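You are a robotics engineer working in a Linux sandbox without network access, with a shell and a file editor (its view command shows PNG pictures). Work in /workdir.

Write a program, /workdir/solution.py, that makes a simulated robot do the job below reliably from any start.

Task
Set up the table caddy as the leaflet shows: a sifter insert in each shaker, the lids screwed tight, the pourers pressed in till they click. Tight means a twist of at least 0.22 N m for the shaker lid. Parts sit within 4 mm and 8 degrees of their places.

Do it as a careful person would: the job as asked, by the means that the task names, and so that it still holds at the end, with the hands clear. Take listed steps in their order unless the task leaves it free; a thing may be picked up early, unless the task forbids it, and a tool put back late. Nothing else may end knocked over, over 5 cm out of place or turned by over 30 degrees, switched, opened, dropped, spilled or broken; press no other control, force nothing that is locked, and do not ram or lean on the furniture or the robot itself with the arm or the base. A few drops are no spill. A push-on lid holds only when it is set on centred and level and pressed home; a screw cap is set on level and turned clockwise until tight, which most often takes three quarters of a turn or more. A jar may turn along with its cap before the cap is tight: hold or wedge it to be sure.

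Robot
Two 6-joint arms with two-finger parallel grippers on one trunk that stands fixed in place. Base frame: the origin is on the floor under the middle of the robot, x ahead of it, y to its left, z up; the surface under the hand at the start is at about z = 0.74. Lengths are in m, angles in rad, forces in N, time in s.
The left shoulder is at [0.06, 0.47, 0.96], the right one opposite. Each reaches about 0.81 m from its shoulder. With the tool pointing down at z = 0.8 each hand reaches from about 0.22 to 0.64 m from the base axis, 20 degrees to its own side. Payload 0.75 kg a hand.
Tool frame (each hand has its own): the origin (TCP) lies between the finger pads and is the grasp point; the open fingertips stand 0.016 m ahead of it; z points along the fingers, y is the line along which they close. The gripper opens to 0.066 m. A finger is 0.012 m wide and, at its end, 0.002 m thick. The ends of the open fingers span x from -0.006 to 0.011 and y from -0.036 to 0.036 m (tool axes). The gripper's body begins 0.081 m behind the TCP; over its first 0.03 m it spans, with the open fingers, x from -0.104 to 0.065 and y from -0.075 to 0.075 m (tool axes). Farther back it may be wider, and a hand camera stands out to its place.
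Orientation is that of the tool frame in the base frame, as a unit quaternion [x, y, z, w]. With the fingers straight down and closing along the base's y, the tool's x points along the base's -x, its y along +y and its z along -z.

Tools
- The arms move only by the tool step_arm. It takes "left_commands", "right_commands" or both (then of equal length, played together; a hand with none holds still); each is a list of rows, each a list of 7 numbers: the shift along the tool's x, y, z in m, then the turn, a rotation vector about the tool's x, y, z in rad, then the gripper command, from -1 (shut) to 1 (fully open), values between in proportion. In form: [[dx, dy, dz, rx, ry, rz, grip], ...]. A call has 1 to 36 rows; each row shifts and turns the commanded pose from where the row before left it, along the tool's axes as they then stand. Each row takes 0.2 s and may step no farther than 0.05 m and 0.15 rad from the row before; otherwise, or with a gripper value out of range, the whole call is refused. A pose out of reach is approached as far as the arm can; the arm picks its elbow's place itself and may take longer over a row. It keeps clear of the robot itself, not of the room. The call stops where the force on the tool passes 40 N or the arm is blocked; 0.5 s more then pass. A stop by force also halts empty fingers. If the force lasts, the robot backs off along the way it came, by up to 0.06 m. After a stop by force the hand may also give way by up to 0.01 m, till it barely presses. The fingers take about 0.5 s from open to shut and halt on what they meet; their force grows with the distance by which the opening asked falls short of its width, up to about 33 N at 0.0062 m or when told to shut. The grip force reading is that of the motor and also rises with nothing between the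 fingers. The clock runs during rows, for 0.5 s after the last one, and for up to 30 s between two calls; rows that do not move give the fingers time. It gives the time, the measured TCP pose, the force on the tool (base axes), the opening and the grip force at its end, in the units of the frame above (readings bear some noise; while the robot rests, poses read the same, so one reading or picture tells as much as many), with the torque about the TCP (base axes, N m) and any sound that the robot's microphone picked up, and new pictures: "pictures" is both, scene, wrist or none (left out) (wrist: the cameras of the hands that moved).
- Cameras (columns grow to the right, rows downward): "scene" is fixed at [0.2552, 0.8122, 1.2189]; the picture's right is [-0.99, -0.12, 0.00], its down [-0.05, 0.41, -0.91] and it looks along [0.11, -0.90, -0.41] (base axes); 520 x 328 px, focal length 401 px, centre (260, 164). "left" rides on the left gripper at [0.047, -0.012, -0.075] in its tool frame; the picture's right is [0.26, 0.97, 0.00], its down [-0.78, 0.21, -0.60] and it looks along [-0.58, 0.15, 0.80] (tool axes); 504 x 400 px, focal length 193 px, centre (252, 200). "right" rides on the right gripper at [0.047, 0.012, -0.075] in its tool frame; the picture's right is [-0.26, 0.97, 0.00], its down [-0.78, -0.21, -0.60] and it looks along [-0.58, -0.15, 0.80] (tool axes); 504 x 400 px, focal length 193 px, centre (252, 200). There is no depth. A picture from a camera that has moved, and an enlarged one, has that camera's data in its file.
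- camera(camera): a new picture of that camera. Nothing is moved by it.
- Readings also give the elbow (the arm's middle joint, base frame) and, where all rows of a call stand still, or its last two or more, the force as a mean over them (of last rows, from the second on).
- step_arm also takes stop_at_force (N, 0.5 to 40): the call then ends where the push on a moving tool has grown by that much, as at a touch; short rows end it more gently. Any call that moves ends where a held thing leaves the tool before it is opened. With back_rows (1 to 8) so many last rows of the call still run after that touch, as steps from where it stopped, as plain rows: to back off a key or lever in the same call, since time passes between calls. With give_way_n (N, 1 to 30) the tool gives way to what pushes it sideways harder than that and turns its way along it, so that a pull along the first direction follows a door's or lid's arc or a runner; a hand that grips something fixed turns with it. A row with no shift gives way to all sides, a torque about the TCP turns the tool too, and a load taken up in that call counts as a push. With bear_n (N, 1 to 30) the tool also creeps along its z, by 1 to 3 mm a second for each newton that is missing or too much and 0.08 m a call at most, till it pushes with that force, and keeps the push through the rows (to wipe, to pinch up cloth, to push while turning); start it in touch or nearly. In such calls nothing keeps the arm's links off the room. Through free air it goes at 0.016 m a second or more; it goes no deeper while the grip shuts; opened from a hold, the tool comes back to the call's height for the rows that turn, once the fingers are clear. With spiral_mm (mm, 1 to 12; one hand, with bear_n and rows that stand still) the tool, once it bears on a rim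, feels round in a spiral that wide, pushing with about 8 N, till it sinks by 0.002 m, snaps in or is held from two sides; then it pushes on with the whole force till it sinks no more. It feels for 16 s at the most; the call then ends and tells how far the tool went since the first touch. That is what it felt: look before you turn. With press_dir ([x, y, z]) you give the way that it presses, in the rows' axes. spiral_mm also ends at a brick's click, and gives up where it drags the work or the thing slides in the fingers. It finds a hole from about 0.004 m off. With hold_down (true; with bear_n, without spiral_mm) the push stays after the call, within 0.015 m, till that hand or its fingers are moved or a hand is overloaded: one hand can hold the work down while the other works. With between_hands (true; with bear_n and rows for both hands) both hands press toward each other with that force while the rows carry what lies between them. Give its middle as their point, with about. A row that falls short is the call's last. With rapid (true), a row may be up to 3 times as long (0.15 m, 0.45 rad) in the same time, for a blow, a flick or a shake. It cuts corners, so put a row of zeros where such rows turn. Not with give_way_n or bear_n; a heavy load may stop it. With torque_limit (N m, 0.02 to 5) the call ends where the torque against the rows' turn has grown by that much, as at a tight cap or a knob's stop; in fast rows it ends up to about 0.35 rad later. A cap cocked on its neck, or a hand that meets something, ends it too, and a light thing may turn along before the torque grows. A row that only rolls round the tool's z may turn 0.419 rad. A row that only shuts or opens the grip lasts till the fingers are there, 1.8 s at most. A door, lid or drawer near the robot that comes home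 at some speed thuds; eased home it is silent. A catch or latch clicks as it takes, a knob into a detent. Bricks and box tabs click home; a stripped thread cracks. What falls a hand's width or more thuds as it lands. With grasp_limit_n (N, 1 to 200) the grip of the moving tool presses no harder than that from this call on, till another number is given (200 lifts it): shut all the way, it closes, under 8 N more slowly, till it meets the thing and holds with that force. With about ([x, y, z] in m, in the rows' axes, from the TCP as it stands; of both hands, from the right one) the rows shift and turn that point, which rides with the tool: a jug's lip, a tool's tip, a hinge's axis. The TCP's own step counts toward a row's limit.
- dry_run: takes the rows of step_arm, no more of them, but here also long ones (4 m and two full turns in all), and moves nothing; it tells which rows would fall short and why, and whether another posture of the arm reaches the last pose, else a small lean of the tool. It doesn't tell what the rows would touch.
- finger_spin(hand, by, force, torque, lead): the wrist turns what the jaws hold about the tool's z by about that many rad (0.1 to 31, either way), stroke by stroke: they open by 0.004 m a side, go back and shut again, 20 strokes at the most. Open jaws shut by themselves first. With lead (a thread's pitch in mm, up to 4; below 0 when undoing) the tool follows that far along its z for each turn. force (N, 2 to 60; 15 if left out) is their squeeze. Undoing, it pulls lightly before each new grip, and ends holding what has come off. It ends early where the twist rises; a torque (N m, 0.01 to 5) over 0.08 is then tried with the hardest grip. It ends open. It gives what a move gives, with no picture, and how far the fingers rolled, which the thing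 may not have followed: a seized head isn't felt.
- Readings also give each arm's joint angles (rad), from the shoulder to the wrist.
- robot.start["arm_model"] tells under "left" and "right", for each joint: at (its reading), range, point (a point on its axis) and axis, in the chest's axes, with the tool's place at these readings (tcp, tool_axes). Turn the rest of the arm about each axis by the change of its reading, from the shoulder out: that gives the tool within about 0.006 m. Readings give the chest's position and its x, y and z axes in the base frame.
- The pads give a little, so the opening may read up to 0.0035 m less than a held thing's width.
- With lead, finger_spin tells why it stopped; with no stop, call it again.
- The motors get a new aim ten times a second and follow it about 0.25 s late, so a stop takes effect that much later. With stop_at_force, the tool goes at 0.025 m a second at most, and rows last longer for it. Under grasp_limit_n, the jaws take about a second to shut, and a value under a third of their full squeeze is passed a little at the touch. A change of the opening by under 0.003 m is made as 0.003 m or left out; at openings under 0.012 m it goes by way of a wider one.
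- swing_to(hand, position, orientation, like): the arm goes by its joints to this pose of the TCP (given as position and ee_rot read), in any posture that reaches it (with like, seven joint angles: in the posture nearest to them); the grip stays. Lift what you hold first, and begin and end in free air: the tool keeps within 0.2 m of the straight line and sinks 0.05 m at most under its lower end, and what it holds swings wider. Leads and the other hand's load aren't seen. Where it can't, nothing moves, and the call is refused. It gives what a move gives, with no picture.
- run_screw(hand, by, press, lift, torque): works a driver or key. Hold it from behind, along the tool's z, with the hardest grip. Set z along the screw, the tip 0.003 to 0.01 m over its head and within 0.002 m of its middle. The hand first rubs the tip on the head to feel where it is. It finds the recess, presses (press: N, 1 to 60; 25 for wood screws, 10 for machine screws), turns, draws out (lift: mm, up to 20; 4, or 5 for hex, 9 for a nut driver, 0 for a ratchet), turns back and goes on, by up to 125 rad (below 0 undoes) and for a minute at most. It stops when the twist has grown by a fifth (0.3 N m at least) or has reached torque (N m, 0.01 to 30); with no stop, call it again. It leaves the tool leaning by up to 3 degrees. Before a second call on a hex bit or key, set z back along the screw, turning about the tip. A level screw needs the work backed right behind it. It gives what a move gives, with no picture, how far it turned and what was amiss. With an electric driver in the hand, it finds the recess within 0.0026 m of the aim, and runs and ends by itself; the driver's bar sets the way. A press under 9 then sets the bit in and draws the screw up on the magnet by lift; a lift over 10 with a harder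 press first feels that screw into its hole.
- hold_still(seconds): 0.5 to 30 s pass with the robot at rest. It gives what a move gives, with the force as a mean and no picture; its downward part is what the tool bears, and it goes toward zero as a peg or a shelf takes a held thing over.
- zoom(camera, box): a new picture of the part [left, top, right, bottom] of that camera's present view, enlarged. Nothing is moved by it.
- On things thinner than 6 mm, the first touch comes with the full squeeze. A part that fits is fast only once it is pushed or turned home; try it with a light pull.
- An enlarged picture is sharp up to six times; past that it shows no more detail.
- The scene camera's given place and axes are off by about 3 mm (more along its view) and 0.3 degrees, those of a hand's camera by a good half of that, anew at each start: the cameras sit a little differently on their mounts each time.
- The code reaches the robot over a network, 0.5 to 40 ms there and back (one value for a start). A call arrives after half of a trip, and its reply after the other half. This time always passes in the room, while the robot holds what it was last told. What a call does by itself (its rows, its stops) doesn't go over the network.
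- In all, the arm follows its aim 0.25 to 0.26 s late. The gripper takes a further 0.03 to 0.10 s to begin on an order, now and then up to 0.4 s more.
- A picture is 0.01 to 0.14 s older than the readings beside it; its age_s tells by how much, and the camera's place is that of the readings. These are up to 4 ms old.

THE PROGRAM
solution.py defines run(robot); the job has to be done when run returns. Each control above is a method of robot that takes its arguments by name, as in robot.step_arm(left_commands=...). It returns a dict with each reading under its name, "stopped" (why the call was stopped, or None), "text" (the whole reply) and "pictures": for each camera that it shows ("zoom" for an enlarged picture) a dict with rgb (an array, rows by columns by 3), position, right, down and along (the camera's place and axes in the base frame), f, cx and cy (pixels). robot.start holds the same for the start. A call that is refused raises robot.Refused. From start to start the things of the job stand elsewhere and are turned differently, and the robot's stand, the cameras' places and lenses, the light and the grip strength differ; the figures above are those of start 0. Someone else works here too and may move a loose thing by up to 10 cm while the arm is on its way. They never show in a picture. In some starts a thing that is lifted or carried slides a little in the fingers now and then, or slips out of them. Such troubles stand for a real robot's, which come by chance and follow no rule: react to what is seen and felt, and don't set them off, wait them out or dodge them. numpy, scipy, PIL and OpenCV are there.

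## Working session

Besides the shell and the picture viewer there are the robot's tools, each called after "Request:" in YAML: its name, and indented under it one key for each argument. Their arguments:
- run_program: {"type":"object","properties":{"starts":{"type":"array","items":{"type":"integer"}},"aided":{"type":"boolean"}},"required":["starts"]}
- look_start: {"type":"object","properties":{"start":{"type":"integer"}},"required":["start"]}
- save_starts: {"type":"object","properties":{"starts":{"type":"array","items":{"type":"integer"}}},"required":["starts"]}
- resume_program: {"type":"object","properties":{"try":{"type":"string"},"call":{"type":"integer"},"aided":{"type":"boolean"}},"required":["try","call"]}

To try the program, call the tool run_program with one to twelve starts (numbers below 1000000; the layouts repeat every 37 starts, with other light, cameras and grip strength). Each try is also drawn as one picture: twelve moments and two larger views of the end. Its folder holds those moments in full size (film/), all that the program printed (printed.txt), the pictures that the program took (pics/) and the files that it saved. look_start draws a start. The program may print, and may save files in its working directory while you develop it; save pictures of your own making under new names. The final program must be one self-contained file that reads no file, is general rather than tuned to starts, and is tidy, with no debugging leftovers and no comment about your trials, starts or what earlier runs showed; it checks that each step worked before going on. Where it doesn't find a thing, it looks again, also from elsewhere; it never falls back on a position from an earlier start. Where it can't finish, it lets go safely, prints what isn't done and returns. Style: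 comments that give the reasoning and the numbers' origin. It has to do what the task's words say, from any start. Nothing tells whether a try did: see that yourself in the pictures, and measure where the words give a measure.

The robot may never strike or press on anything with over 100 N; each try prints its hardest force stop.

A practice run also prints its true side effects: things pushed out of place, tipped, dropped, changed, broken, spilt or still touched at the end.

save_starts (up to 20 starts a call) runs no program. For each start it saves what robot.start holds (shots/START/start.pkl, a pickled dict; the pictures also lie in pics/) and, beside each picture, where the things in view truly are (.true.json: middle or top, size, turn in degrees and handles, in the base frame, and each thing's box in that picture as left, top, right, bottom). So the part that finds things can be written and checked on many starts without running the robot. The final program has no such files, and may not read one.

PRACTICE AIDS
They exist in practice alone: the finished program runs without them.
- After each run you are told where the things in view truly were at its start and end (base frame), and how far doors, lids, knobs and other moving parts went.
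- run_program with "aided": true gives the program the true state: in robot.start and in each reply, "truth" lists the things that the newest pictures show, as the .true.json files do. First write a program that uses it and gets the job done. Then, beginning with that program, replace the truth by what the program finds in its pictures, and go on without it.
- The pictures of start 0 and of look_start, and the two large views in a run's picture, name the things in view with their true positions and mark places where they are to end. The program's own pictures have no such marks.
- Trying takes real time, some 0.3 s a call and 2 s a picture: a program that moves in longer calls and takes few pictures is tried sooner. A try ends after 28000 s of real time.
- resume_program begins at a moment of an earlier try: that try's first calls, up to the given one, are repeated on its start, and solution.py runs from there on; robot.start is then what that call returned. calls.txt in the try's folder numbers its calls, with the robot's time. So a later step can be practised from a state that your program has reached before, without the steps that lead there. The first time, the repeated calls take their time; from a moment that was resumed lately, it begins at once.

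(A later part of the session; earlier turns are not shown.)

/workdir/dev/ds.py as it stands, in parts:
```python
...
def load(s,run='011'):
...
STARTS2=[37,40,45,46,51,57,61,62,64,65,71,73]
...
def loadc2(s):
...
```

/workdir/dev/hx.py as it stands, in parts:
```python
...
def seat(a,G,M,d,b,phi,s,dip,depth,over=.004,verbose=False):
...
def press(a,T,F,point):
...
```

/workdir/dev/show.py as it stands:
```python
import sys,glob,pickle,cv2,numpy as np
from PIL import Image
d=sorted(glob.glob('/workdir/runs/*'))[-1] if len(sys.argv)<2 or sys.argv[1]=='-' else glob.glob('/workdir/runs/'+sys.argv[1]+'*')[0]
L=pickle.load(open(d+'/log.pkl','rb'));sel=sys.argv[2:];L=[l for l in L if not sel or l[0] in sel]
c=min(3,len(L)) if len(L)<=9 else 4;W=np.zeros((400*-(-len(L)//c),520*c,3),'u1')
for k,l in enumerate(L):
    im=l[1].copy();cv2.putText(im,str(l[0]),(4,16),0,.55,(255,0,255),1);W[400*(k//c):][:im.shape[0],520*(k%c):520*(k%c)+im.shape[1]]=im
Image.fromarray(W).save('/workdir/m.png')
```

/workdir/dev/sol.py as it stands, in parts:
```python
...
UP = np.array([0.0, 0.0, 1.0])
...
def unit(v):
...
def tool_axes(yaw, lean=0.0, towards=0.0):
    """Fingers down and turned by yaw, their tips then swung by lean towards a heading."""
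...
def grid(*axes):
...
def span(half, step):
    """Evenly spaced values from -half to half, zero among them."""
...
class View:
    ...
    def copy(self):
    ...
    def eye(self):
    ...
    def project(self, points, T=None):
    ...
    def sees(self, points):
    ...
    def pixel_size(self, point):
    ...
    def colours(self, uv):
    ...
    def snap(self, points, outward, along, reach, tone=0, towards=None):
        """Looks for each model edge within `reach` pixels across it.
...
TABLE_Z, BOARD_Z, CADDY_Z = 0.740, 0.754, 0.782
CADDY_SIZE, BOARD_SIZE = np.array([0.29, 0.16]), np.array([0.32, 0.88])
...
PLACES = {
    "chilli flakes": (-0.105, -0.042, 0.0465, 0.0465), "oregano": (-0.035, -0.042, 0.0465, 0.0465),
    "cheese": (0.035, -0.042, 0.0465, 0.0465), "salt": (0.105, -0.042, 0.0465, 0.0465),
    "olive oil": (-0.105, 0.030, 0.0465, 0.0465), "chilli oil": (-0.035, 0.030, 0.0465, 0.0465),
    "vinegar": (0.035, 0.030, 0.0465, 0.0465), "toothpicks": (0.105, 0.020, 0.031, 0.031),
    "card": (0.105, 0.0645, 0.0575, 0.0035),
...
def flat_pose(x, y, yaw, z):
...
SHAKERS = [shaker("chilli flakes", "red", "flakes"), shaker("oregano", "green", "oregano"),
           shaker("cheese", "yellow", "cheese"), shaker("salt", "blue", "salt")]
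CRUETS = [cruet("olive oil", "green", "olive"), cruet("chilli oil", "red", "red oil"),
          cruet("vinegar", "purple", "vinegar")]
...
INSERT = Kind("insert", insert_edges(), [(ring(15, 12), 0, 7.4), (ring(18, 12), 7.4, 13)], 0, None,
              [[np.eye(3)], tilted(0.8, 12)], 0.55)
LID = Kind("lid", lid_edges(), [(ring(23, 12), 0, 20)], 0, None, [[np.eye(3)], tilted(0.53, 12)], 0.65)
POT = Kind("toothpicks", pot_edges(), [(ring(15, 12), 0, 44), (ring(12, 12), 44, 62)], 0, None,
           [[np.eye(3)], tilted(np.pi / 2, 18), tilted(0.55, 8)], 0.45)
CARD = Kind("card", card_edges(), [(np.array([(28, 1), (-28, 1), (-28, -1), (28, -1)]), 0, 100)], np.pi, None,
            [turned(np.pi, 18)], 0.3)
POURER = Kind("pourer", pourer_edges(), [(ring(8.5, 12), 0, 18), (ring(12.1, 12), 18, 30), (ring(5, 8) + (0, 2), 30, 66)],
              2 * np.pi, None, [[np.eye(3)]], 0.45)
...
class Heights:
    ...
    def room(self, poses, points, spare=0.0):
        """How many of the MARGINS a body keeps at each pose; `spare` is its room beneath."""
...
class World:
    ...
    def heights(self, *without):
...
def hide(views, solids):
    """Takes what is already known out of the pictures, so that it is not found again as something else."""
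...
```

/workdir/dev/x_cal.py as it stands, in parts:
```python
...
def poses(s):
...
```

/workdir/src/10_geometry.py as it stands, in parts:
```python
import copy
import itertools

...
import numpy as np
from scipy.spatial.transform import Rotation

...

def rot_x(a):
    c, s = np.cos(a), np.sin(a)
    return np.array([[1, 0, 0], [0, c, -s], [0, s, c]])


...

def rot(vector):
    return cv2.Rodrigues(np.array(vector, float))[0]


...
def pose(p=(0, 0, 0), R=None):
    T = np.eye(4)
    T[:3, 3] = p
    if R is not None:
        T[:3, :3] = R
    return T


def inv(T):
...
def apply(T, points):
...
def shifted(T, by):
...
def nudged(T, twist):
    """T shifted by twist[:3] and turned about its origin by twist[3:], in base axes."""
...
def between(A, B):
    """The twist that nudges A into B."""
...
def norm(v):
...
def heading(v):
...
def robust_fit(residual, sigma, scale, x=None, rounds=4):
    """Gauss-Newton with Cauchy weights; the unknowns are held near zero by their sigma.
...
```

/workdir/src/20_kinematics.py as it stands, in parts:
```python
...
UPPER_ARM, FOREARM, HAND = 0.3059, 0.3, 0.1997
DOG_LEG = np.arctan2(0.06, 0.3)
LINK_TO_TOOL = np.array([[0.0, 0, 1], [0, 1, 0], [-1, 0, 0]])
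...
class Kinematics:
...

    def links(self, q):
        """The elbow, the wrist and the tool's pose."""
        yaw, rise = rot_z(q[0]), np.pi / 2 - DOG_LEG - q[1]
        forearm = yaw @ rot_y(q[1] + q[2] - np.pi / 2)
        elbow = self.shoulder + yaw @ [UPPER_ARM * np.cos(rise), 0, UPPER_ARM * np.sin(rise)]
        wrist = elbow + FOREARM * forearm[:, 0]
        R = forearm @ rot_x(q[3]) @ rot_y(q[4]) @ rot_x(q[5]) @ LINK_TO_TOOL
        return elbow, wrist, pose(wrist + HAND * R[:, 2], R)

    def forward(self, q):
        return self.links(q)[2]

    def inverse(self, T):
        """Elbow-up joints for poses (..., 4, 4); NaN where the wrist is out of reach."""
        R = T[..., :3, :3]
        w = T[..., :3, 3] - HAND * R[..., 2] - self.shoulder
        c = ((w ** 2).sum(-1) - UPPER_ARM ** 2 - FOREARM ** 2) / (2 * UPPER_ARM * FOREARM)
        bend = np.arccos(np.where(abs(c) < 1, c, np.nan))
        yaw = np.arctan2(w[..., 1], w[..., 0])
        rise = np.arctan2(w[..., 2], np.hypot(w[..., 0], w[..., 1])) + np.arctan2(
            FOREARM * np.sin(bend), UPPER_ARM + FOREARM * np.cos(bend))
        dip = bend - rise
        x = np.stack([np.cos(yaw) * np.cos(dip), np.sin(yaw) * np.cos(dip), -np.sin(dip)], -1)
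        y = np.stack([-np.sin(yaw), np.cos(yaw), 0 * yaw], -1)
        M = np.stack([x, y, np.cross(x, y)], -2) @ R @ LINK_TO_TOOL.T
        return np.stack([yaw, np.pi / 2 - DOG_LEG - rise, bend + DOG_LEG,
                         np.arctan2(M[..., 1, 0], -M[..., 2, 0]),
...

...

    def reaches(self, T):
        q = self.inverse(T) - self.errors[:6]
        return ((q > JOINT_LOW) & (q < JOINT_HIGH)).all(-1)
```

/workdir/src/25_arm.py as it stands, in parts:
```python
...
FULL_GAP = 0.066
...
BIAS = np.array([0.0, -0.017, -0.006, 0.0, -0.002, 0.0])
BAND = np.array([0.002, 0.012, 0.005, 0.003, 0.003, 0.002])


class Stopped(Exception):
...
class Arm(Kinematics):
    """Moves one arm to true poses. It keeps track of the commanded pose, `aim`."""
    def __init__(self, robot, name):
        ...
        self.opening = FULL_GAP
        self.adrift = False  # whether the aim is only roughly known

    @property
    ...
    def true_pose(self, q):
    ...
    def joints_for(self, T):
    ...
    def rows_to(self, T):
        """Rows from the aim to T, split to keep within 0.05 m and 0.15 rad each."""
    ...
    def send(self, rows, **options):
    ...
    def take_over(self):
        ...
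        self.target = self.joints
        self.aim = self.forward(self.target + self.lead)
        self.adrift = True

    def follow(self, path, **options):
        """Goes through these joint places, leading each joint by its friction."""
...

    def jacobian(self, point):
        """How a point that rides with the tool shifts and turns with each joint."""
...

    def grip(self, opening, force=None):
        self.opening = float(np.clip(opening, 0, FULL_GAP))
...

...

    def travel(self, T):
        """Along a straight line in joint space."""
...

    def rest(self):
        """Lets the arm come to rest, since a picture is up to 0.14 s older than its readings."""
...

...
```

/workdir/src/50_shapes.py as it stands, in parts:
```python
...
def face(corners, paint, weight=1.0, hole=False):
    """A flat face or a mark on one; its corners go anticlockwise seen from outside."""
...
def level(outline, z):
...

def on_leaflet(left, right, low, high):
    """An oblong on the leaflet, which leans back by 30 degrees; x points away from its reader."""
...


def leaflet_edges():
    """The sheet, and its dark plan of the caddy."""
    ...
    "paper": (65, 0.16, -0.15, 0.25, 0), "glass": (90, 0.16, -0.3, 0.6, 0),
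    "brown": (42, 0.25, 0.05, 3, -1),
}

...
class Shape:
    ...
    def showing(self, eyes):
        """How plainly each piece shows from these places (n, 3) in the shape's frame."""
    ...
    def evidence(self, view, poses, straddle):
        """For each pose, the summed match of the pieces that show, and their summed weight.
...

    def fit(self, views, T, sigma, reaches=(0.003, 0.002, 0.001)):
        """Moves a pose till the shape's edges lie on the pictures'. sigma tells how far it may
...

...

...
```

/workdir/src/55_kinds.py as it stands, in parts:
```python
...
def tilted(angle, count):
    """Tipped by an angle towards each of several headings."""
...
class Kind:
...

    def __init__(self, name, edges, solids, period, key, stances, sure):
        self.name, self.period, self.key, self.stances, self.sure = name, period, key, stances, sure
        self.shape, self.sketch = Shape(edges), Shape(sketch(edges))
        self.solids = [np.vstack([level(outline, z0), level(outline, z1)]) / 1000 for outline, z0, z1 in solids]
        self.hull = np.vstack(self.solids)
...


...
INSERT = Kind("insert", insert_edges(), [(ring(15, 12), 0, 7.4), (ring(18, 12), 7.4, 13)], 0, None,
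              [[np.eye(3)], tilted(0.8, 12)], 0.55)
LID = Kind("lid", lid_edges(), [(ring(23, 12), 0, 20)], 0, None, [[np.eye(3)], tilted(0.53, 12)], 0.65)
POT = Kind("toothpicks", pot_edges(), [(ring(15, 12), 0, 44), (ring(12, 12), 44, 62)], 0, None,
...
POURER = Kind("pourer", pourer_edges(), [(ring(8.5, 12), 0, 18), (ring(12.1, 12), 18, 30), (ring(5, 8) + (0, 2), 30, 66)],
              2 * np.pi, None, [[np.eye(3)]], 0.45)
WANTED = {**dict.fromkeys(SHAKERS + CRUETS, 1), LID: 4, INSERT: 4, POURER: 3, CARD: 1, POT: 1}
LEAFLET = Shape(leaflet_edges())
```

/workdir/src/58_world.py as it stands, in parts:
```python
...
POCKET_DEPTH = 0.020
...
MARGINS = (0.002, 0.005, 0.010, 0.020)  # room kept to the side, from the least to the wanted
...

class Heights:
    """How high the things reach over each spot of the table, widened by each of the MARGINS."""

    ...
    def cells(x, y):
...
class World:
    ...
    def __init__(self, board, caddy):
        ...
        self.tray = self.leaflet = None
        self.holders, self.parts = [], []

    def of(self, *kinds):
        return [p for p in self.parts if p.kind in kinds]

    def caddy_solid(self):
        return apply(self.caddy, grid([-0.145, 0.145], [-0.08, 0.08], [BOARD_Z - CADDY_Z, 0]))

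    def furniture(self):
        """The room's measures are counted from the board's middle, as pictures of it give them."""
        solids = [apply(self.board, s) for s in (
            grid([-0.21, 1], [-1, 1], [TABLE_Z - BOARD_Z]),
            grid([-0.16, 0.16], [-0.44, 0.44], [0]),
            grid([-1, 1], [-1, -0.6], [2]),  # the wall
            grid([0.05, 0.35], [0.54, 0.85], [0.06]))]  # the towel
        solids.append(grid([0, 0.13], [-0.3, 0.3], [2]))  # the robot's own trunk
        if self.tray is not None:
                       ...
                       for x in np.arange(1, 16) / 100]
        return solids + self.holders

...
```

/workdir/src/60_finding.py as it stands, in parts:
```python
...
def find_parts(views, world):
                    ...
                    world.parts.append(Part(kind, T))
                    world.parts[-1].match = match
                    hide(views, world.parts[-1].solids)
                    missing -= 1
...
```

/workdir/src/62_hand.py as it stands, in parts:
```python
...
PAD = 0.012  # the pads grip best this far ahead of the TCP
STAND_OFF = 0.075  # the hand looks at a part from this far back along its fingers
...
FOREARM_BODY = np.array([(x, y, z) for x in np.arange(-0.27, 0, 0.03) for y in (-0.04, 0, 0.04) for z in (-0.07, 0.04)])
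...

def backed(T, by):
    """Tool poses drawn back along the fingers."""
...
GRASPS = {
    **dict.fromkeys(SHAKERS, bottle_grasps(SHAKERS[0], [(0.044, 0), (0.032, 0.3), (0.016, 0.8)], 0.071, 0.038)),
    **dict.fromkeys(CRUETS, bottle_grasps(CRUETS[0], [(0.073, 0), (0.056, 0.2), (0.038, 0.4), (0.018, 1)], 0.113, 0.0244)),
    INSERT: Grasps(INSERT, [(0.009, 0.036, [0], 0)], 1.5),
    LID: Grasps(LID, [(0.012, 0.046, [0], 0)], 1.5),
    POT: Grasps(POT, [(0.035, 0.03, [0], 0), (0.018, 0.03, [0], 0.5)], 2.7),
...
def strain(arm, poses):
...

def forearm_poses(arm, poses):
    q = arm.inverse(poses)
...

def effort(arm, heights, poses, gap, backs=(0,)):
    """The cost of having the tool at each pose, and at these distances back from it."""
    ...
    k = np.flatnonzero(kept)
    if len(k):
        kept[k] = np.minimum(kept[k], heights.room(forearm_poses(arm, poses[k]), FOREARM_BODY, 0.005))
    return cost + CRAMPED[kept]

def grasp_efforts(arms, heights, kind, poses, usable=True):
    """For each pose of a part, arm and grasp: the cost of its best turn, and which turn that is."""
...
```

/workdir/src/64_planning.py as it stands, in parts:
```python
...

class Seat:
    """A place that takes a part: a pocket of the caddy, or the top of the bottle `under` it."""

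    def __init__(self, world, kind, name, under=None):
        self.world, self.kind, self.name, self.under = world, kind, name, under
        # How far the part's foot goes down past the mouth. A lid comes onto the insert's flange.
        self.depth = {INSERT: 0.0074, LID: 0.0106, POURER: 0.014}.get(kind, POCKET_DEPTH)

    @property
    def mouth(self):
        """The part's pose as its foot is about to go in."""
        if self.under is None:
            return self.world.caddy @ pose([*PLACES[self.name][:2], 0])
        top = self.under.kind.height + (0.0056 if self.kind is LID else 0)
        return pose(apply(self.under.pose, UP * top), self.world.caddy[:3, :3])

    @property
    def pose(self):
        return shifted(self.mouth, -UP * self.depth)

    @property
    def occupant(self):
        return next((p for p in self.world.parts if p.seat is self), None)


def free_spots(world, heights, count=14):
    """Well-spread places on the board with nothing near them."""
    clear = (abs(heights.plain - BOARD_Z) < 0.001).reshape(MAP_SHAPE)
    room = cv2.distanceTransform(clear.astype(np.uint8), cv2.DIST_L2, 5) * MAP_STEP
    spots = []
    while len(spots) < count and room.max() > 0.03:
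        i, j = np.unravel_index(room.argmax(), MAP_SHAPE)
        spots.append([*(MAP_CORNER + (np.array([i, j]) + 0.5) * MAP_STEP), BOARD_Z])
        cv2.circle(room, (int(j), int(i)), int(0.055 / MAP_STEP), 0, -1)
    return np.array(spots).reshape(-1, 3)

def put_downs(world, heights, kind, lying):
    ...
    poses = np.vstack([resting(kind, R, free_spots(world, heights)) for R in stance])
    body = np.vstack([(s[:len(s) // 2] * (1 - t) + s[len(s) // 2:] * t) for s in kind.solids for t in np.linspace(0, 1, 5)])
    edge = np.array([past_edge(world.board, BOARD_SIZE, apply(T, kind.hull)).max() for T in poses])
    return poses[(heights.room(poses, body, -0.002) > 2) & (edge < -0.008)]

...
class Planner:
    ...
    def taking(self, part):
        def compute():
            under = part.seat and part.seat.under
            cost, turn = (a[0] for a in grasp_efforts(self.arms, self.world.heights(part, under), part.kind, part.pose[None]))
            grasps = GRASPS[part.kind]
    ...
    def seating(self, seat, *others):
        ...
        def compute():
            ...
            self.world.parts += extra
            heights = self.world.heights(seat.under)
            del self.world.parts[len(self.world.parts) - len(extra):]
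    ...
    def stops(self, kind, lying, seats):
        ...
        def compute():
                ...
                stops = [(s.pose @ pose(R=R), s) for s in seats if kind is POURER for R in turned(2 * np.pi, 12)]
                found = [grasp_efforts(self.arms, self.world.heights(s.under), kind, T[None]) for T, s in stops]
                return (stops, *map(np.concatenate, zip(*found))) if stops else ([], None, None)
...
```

```bash
cd /workdir && python3 - <<'E'
import re
def sub(f,a,b,n=1):
    s=open('src/'+f).read();assert a in s,(f,a);open('src/'+f,'w').write(s.replace(a,b,n))
s=open('src/10_geometry.py').read()
i,j=s.index('def rot_x(a):'),s.index('def rot(vector)')
s=s[:i]+'''def rot_about(axis, a):
    """Turns about the x, y or z axis, for one angle or for many."""
    i, j = (axis + 1) % 3, (axis + 2) % 3
    R = np.zeros(np.shape(a) + (3, 3))
    R[..., axis, axis], R[..., j, i] = 1, np.sin(a)
    R[..., i, i] = R[..., j, j] = np.cos(a)
    R[..., i, j] = -R[..., j, i]
    return R


rot_x, rot_y, rot_z = (functools.partial(rot_about, axis) for axis in range(3))


'''+s[j:]
s=s.replace('import itertools','import functools\nimport itertools').replace('from scipy.spatial','from scipy.sparse.csgraph import dijkstra\nfrom scipy.spatial')
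s=s.replace('''    T = np.eye(4)
    T[:3, 3] = p
    if R is not None:
        T[:3, :3] = R
    return T''','''    T = np.zeros(np.shape(p)[:-1] + (4, 4))
    T[..., :3, :3], T[..., :3, 3], T[..., 3, 3] = np.eye(3) if R is None else R, p, 1
    return T''')
open('src/10_geometry.py','w').write(s)

s=open('src/20_kinematics.py').read()
i,j=s.index('    def links('),s.index('    def inverse(')
s=s[:i]+'''    def links(self, q):
        """The forearm's pose, at the wrist, and the tool's; for one set of joints or for many."""
        yaw, pitch, bend, roll, flex, spin = q.T
        upper = rot_z(yaw) @ rot_y(pitch + DOG_LEG - np.pi / 2)
        forearm = rot_z(yaw) @ rot_y(pitch + bend - np.pi / 2)
        wrist = self.shoulder + UPPER_ARM * upper[..., 0] + FOREARM * forearm[..., 0]
        R = forearm @ rot_x(roll) @ rot_y(flex) @ rot_x(spin) @ LINK_TO_TOOL
        return pose(wrist, forearm), pose(wrist + HAND * R[..., 2], R)

    def forward(self, q):
        return self.links(q)[1]

'''+s[j:]
s=s[:s.index('\n    def reaches')]
open('src/20_kinematics.py','w').write(s)

s=open('src/62_hand.py').read()
i,j=s.index('def forearm_poses('),s.index('def effort(')
s=s[:i]+s[j:]
s=s.replace('''    if len(k):
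        kept[k] = np.minimum(kept[k], heights.room(forearm_poses(arm, poses[k]), FOREARM_BODY, 0.005))
''','''    kept[k] = np.minimum(kept[k], heights.room(arm.links(arm.inverse(poses[k]))[0], FOREARM_BODY, 0.005))
''')
open('src/62_hand.py','w').write(s)

# shapes: general fit
s=open('src/50_shapes.py').read()
i=s.index('    def fit(self, views')
s=s[:i]+'''    def snap(self, view, T, reach):
        """Finds the pieces within `reach` m. Returns them, their pixels, normals and the pixels' size."""
        size, R = view.pixel_size(apply(T, self.middle)), T[:3, :3].T
        n = (self.showing(apply(inv(T), view.eye)[None])[0] > 0.3) & view.sees(apply(T, self.points))
        n &= self.paints != "picks"  # they have no sharp outline
        if reach > 0.0015:
            n &= self.paints != "glass"  # too faint to be told from other edges nearby
        if not n.any():
            return np.zeros((0, 3)), np.zeros((0, 2)), np.zeros((0, 2)), size
        uv, normal, strength = view.snap(apply(T, self.points[n]), self.outward[n] @ R, self.along[n] @ R,
                                         max(reach / size, 1.5), self.tone[n])
        ok = strength > 0.04
        return self.points[n][ok], uv[ok], normal[ok], size

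    def fit(self, views, T, sigma, reaches=(0.003, 0.002, 0.001)):
        return fit_edges([(self, T, v) for v in views], apply(T, self.middle), sigma, reaches) @ T


def fit_edges(members, middle, sigma, reaches=(0.003, 0.002, 0.001), x=np.zeros(6)):
    """The one move that lays the edges of all members (shape, pose, view) on their pictures'.

    sigma tells how far they may shift and turn about `middle`; reaches, how far to look in each round."""
    def move(x):
        return nudged(pose(middle), x) @ pose(-middle)

    def residual(x):
        M = move(x)
        return np.concatenate([((v.project(apply(M @ T, p)) - uv) * normal).sum(1) * size
                               for (_, T, v), (p, uv, normal, size) in zip(members, edges)])

    for reach in reaches:
        edges = [shape.snap(v, move(x) @ T, reach) for shape, T, v in members]
        x = robust_fit(residual, sigma, reach / 2, x)[0]
    return move(x)
'''
s=s.replace('''def on_leaflet(''','''def caddy_edges():
    """The rim of its top and of each pocket."""
    def oblong(x, y, length, width):
        return level((np.array([(-1, -1), (1, -1), (1, 1), (-1, 1)]) * (length / 2, width / 2) + (x, y)) * 1000, 0)
    return face(oblong(0, 0, *CADDY_SIZE), "rim", 0.5) + sum((face(oblong(*p), "wood", hole=True) for p in PLACES.values()), [])


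def on_leaflet(''')
s=s.replace('''    "brown": (42, 0.25, 0.05, 3, -1),
''','''    "brown": (42, 0.25, 0.05, 3, -1), "wood": (42, 0.25, 0.05, 3, 1), "rim": (42, 0.25, 0.05, 3, 0),
''')
open('src/50_shapes.py','w').write(s)
sub('55_kinds.py','LEAFLET = Shape(leaflet_edges())','CADDY, LEAFLET = Shape(caddy_edges()), Shape(leaflet_edges())')
sub('55_kinds.py','''        self.solids = [''','''        # What still shows once it is in its place.
        self.seated = Shape([e for e in edges if e[0][2] > sunk])
        self.solids = [''')
sub('55_kinds.py','period, key, stances, sure):','period, key, stances, sure, sunk=22):')
sub('55_kinds.py','tilted(0.8, 12)], 0.55)','tilted(0.8, 12)], 0.55, 7)')
sub('55_kinds.py','tilted(0.53, 12)], 0.65)','tilted(0.53, 12)], 0.65, -1)')
sub('55_kinds.py','[[np.eye(3)]], 0.45)','[[np.eye(3)]], 0.45, 17)')
sub('60_finding.py','''                    world.parts[-1].match = match
''','''                    world.parts[-1].match = match  #D
''')
E
cd dev; export OMP_NUM_THREADS=1 OPENBLAS_NUM_THREADS=1; python3 t4.py 51 37; cat > t13.py <<'E'
from viz import *
for s in STARTS2[:6]:
    K,V,c,b=loadc2(s);p=c[:3,3];vs=[v for v in V if v.sees(p)and norm(v.eye-p)<.35]
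    col=np.vstack([v.colours(v.project(apply(c,np.array([[0,0,0],[-.07,0,0],[.07,0,0.]]))))for v in vs]);m=np.median(col,0)
    r=[]
    for v in vs[:5]:
        e=[CADDY.evidence(v,np.float32(T)[None],.002) for T in(c,shifted(c,[.005,.005,0]))];r.append('%.2f/%.2f'%tuple(a[0]/b[0] for a,b in e))
        d=between(c,CADDY.fit([v],c,[.004,.004,.002,.01,.01,.03]));r.append(str(np.round(d[:3]*1e3,1)))
    print(s,np.degrees(heading(m)).round(),norm(m[:2]).round(2),*r)
E
python3 t13.py
```

```text
51 18 8s chs44 tos51/25*6!t0 MISS ['sifter insert', 'olive oil cruet'] [(np.float64(0.92), 'insert', array([0.612, 0.24 , 0.756])), (np.float64(0.59), 'insert', array([ 0.288, -0.379,  0.755])), (np.float64(0.59), 'insert', array([ 0.466, -0.469,  0.765]))] 1.8 [-0.03  -0.279  0.04 ] [ 0.214 -0.048  0.027]
37 20 7s lid75/31 tos49*8!t31 chl67/89*3 MISS [] [] 1.5 [-0.032 -0.281 -0.04 ] [ 0.21  -0.033 -0.087]
292356
37 41.0 0.26 0.87/0.24 [-0.1  0.4  1. ] 0.90/0.14 [-0.1  0.3  0.8] 0.94/0.02 [-0.3  0.  -0.1] 0.98/0.03 [-0.1  0.1  0.3] 0.94/0.17 [ 0.4 -0.3 -0.2]
40 46.0 0.27 0.92/0.13 [-0.1 -0.4 -0. ] 0.94/0.06 [-0.1 -0.2  0.8] 0.94/0.13 [-0.2 -0.2 -0.2] 0.96/0.10 [-0.5  0.3  0.9] 0.86/0.14 [-0.1 -0.2 -0.4]
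45 47.0 0.32 0.93/0.11 [ 0.1 -0.  -0.6] 0.93/0.07 [ 0.5  0.2 -1.1] 0.93/0.09 [ 0.2  0.2 -0.9] 0.93/0.04 [-0.   0.2 -0.1] 0.92/0.22 [ 0.2 -0.3  0.3]
46 40.0 0.26 0.65/0.19 [0.  0.1 1.1] 0.73/0.08 [ 0.  -0.2  0.8] 0.93/0.03 [-0.1  0.2 -0.4] 0.98/0.02 [-0.2  0.2  0.4] 0.96/0.02 [ 0.1  0.1 -0.8]
51 43.0 0.28 0.91/0.07 [-0.2  0.2 -0.1] 0.90/0.02 [-0.1  0.1  0.4] 0.95/0.03 [-0.1  0.1 -0.1] 0.96/0.03 [ 0.3 -0.1 -0.2] 0.95/0.13 [ 0.1  0.3 -0. ]
57 39.0 0.2 0.95/0.29 [ 0.3 -0.  -0.8] 0.95/0.14 [ 0.2  0.3 -0.2] 0.70/0.27 [ 0.1  0.2 -0.2] 0.52/0.06 [ 0.1 -0.1 -0.4] 0.63/0.23 [0.1 0.3 0.1]
```

```bash
cd /workdir && df -h . | tail -1 && python3 - <<'E'
def sub(f,a,b,n=1):
    s=open('src/'+f).read();assert a in s,(f,a);open('src/'+f,'w').write(s.replace(a,b,n))
sub('25_arm.py','''BAND = np.array([0.002, 0.012, 0.005, 0.003, 0.003, 0.002])
''','''BAND = np.array([0.002, 0.012, 0.005, 0.003, 0.003, 0.002])
STIFFNESS = np.array([120, 280, 250, 45, 110, 20.0])  # N m per rad, from pressing on the table
''')
s=open('src/25_arm.py').read()
i,j=s.index('    def jacobian('),s.index('    def grip(')
s=s[:i]+'''    def press(self, T, force):
        """Aims past a pose by as much as the joints give under a downward force, so that the
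        tool pushes straight and does not drift sideways."""
        q = self.target = self.joints_for(T)
        sink = (T[2, 3] - np.array([self.true_pose(q + 1e-4 * e)[2, 3] for e in np.eye(6)])) / 1e-4
        sink -= (T[2, 3] - self.true_pose(q)[2, 3]) / 1e-4
        self.send(self.rows_to(self.forward(q + self.lead + sink * force / STIFFNESS)))

'''+s[j:]
s=s.replace('''        sink = (T[2, 3] - np.array([self.true_pose(q + 1e-4 * e)[2, 3] for e in np.eye(6)])) / 1e-4
        sink -= (T[2, 3] - self.true_pose(q)[2, 3]) / 1e-4
''','''        sink = (self.forward(q)[2, 3] - self.forward(q + 1e-4 * np.eye(6))[:, 2, 3]) / 1e-4
''')
s=s.replace('''        self.aim = self.forward(self.target + self.lead)
        self.reply = self.robot.swing_to(''','''        self.aim, self.adrift = self.forward(self.target + self.lead), False
        self.reply = self.robot.swing_to(''')
i,j=s.index('    def travel('),s.index('    def rest(')
s=s[:i]+'''    def travel(self, T, speed=1.0):
        """Along a straight line in joint space; at full speed the tool makes 0.2 m a second."""
        start, goal = self.target, self.joints_for(T)
        probe = self.forward(np.linspace(start, goal, 9))
        twists = np.array([between(a, b) for a, b in zip(probe, probe[1:])])
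        count = int(8 * max(norm(twists[:, :3]).max() / 0.04, norm(twists[:, 3:]).max() / 0.135) / speed) + 1
        self.follow(np.linspace(start, goal, count + 1)[1:])

'''+s[j:]
s=s.replace('''        self.adrift = False  # whether the aim is only roughly known
''','''        self.adrift = True  # whether the aim is only roughly known
        self.load, self.hold, self.width = None, None, 0.0  # the held part, the tool in its frame, its width
''')
open('src/25_arm.py','w').write(s)

s=open('src/58_world.py').read()
s=s.replace('''class Heights:''','''class Seat:
    """A place that takes a part: a pocket of the caddy, or the top of what sits in the seat `below`."""

    def __init__(self, world, kind, below=None):
        self.world, self.kind, self.below = world, kind, below
        # How far the part's foot goes down past the mouth. A lid comes onto the insert's flange.
        self.depth = {INSERT: 0.0074, LID: 0.0106, POURER: 0.0178}.get(kind, POCKET_DEPTH)
        if below is None:
            self.name, self.local = kind.name, pose([*PLACES[kind.name][:2], 0])
        else:
            self.name, self.local = below.name, shifted(below.local, UP * (below.kind.height - below.depth))

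    @property
    def mouth(self):
        """The part's pose as its foot is about to go in."""
        return self.world.caddy @ self.local

    @property
    def pose(self):
        return shifted(self.mouth, -UP * self.depth)

    @property
    def occupant(self):
        return next((p for p in self.world.parts if p.seat is self), None)

    @property
    def under(self):
        return [] if self.below is None else [self.below.occupant] + self.below.under

    @property
    def filled(self):
        return self.occupant is not None and self.occupant.done


class Heights:''')
s=s.replace('''        self.holders, self.parts = [], []
''','''        self.holders, self.parts = [], []
        self.doubts = []  # blocks in which a lost part may stand
        shakers, cruets = ([Seat(self, kind) for kind in kinds] for kinds in (SHAKERS, CRUETS))
        inserts = [Seat(self, INSERT, seat) for seat in shakers]
        # The leaflet's steps, in its order.
        self.steps = [shakers, inserts, [Seat(self, LID, seat) for seat in inserts], [Seat(self, POT)],
                      [Seat(self, CARD)], cruets, [Seat(self, POURER, seat) for seat in cruets]]

    def move_caddy(self, T):
        """It stays level on the board, and takes its parts along."""
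        move = flat_pose(*T[:2, 3], heading(T[:, 0]), CADDY_Z) @ inv(self.caddy)
        self.caddy = move @ self.caddy
        for part in self.parts:
            if part.seat:
                part.pose = move @ part.pose
''')
s=s.replace('return solids + self.holders','return solids + self.holders + self.doubts')
s=s.replace('''    @property
    def solids(self):''','''    @property
    def shape(self):
        return self.kind.seated if self.seat else self.kind.shape

    @property
    def solids(self):''')
open('src/58_world.py','w').write(s)

s=open('src/64_planning.py').read()
i,j=s.index('class Seat:'),s.index('def free_spots')
s=s[:i]+s[j:]
s=s.replace('''            under = part.seat and part.seat.under
            cost, turn = (a[0] for a in grasp_efforts(self.arms, self.world.heights(part, under), part.kind, part.pose[None]))''','''            heights = self.world.heights(part, *(part.seat.under if part.seat else []))
            cost, turn = (a[0] for a in grasp_efforts(self.arms, heights, part.kind, part.pose[None]))''')
s=s.replace('heights(seat.under)','heights(*seat.under)').replace('heights(s.under)','heights(*s.under)')
open('src/64_planning.py','w').write(s)
sub('62_hand.py','''def backed(''','''def body_points(kind):
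    """A part as points, a centimetre or two apart."""
    return np.vstack([np.linspace(*np.split(s, 2), int(np.ptp(s[:, 2]) / 0.015) + 2).reshape(-1, 3) for s in kind.solids])


def backed(''')
sub('64_planning.py','''    body = np.vstack([(s[:len(s) // 2] * (1 - t) + s[len(s) // 2:] * t) for s in kind.solids for t in np.linspace(0, 1, 5)])
''','')
sub('64_planning.py','heights.room(poses, body, -0.002)','heights.room(poses, body_points(kind), -0.002)')
E
cat > src/61_watching.py <<'E'
# ---------------------------------------------------------------- close looks at known things
FIXED = 1e-4  # a sigma that holds an unknown in its place


def without_nearer(view, parts, middle=None):
    """A copy of a view less the parts that stand nearer than a place, or less all of them."""
    view = view.copy()
    limit = np.inf if middle is None else norm(middle - view.eye) - 1e-4
    hide([view], [s for p in parts if norm(p.middle - view.eye) < limit for s in p.solids])
    return view


def agreement(members, moves, straddle):
    """From 0 to 1 for each move: how well the members (shape, pose, view) show after it."""
    good, seen = sum(np.array(shape.evidence(view, np.float32(moves @ T), straddle)) for shape, T, view in members)
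    return good / (seen + 0.02)


def locate(members, middle, search, sigma):
    """Tries a grid of shifts and turns as wide as `search`, then fits. Returns the match and the move."""
    twists = grid(*(span(far, step) for far, step in zip(search, [0.0025] * 3 + [0.05] * 3)))
    moves = pose(middle + twists[:, :3], Rotation.from_rotvec(twists[:, 3:]).as_matrix()) @ pose(-middle)
    scores = agreement(members, moves, 0.003) * (1 - 0.002 * norm(twists / sigma) ** 2)
    move = fit_edges(members, middle, sigma, x=twists[scores.argmax()])
    return agreement(members, move[None], 0.002)[0], move


def locate_part(world, part, views):
    """A part that rests on something. Returns the match and its pose."""
    tilt = 0.08 if 0.1 < abs(part.pose[2, 2]) < 0.99 else FIXED
    turns = part.kind.period or part.pose[2, 2] < 0.99
    members = [(part.shape, part.pose, without_nearer(v, world.parts, part.middle)) for v in views]
    match, move = locate(members, part.middle, [0.0075, 0.0075, 0, 0, 0, 0.15 * bool(turns)],
                         [0.004, 0.004, 0.0015, tilt, tilt, 0.08 if turns else FIXED])
    return match, move @ part.pose


def locate_held(arm, view):
    """The pads fix a part across the fingers, but it may slide and pivot between them.
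    Returns the match and the tool's pose in the part's frame."""
    view = view.copy()
    view.T = inv(arm.pose) @ view.T
    T = inv(arm.hold)
    match, move = locate([(arm.load.kind.shape, T, view)], UP * PAD, [0.0075, 0, 0.0075, 0, 0.2, 0],
                         [0.003, 0.001, 0.003, 0.015, 0.08, 0.015])
    return match, inv(move @ T)


def locate_caddy(world, views, middle):
    """The caddy with all that sits in it. Returns the match and its pose as these views have it;
    its height and tilt take up what error the arm still has in this posture."""
    members = [(CADDY, world.caddy, without_nearer(v, world.parts)) for v in views]
    members += [(p.shape, p.pose, without_nearer(v, world.parts, p.middle)) for v in views for p in world.parts if p.done]
    match, move = locate(members, middle, [0.005, 0.005, 0, 0, 0, 0.05], [0.004, 0.004, 0.0012, 0.006, 0.006, 0.03])
    return match, move @ world.caddy


def seating_error(world, part, views):
    """The match of a part in its seat, and the twist from where it belongs to where it is."""
    members = [(part.shape, part.pose, without_nearer(v, world.parts, part.middle)) for v in views]
    match, move = locate(members, part.middle, [0, 0, 0.005, 0, 0, 0], [0.002, 0.002, 0.004, 0.08, 0.08, 0.08 if part.kind.period else FIXED])
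    return match, between(pose(part.middle), move @ pose(part.middle))
E
cat > src/63_routes.py <<'E'
# ---------------------------------------------------------------- ways through the air
# What a second of travel costs beyond itself while it keeps none, one, ... or all of the MARGINS.
RISK = np.array([300, 40, 12, 3, 0])
# A joint's change counts as this many seconds for each rad, at the speed of Arm.travel.
PACE = np.array([2.7, 2.5, 2.0, 1.0, 1.3, 1.3])


def side_pose(arm, x, y, z, yaw=0.0, lean=0.0, towards=0.0):
    """A pose of the right hand, y counted outward; for the left hand, its mirror image."""
    return pose([x, -arm.side * y, z], tool_axes(arm.side * yaw, lean, arm.side * towards))


def route(arm, heights, start, goal, body):
    """The poses to travel through, each with the speed on the way to it. They are chosen from
    poses above the two ends; a stretched arm can only rise if it also draws in."""
    poses = [start, goal, side_pose(arm, 0.36, 0.25, 1.1)]
    for T in (start, goal):
        inward = unit((arm.shoulder - T[:3, 3]) * [1, 1, 0])
        poses += [shifted(T, rise * (UP + k * inward)) for rise in (0.035, 0.08, 0.14, 0.21) for k in (0, 0.6, 1.4)]
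    poses = np.array(poses)
    poses = poses[np.isfinite(strain(arm, poses)) | (np.arange(len(poses)) < 2)]
    q = arm.inverse(poses)
    cost = norm((q[:, None] - q) * PACE) + 0.8  # each call ends with a pause
    risks = {}
    while True:  # only the stretches of the best way so far are checked
        before, way = dijkstra(cost, indices=1, return_predecessors=True)[1], [0]
        while way[-1] != 1:
            way.append(before[way[-1]])
        stretches = list(zip(way, way[1:]))
        if all(s in risks for s in stretches):
            return [(poses[j], 0.4 if risks[i, j] else 1.0) for i, j in stretches]
        for i, j in set(stretches) - set(risks):
            forearms, tools = arm.links(np.linspace(q[i], q[j], int(10 * cost[i, j]))[1:-1])
            kept = np.minimum(heights.room(tools, body, 0.015), heights.room(forearms, FOREARM_BODY, 0.015))
            risks[i, j] = risks[j, i] = RISK[kept].mean() * (cost[i, j] - 0.8)
            cost[i, j] = cost[j, i] = cost[i, j] + risks[i, j]


def viewpoints(arms, heights, target, count, distance=0.2):
    """A few (arm, tool pose) from which a place shows clear of things and fingers, from different sides."""
    ray = unit(np.array([-0.15, 0, 1]))  # in tool axes: in the upper half of the picture
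    R = np.array([tool_axes(towards + turn, lean, towards) for towards in np.arange(12) * np.pi / 6
                  for lean in (0.1, 0.35, 0.65) for turn in (0, 0.8, -0.8, 1.6, -1.6, np.pi)] * 3)
    far = np.repeat(distance * np.array([0.8, 1.1, 1.5]), len(R) // 3)
    looks = R @ ray
    sight = target - looks[:, None] * np.linspace(0.035, far, 20).T[..., None]
    blocked = (heights.plain[heights.cells(sight[..., 0], sight[..., 1])] > sight[..., 2]).any(1)
    poses = np.array([pose(target - looks * far[:, None] - R @ arm.mount[:3, 3], R) for arm in arms])
    cost = np.array([effort(arm, heights, T, FULL_GAP, (-0.03, 0)) for arm, T in zip(arms, poses)])
    cost += 8 * blocked + 2 * far / distance
    chosen = []
    while len(chosen) < count and np.isfinite(cost.min()):
        a, k = np.unravel_index(cost.argmin(), cost.shape)
        chosen.append((arms[a], poses[a, k]))
        cost += 6 * np.exp(-(norm(looks - looks[k]) / 0.5) ** 2)
        cost[a] -= 0.5  # a change of arms takes time
    return sorted(chosen, key=lambda c: c[0].name)
E
cat >> src/64_planning.py <<'E'


def twist_plan(world, arms, lid):
    """The arm and the run of tool poses, clockwise from above, for the strokes that turn a lid.
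    A long run needs few strokes, and an upright hand turns by its wrist alone."""
    heights, best = world.heights(lid, *lid.seat.under), (np.inf, None, None)
    for arm, holds in itertools.product(arms, GRASPS[LID].poses[:, ::-1]):
        tools = lid.pose @ holds
        cost = effort(arm, heights, tools, LID_OPENING)
        cost[~(norm(arm.inverse(tools) - arm.inverse(np.roll(tools, 1, 0))) < 1)] = np.inf  # the wrist's range ends there
        entry = effort(arm, heights, tools, LID_OPENING, (0.02, 0.045, STAND_OFF))
        for first, count in itertools.product(range(len(tools)), range(3, 11)):
            run = (first + np.arange(count)) % len(tools)
            total = cost[run].max() + entry[run].max() / 2 + 16 / (count - 1) + 2 * (1 + tools[0, 2, 2]) + holds[0, 2, 0] / 2
            if total < best[0]:
                best = total, arm, holds[run]
    return best[1:]
E
sed -i 's/^REGRASP = 4.0.*/&\nLID_OPENING = 0.056  # the lid is 0.046 wide/' src/64_planning.py
```

```text
/dev/vda        252G  3.0G   79G   4% /
```

```bash
cd /workdir/dev; cat tcal2.py; python3 show.py 031
```

```text
from ds import *
import time
for s in map(int,sys.argv[1:]):
    K,V=load2(s);t=time.process_time()
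    r=calibrate(V[::3],list(K.values()))
    if r is None: print(s,'FAIL');continue
    c,b=r;T=truth(s%37);tr=T[0]
    print(s,'%.1fs'%(time.process_time()-t),(c[:2,3]-tr['centre'][:2])*1e3,'%.1f'%np.degrees(wrap(heading(c[:,0])-np.radians(tr['yaw']))),b[:2,3],'%.1f'%np.degrees(heading(b[:,0])))
    pickle.dump(({h:k.errors for h,k in K.items()},c,b),open(f'cal{s}.pkl','wb'))
```

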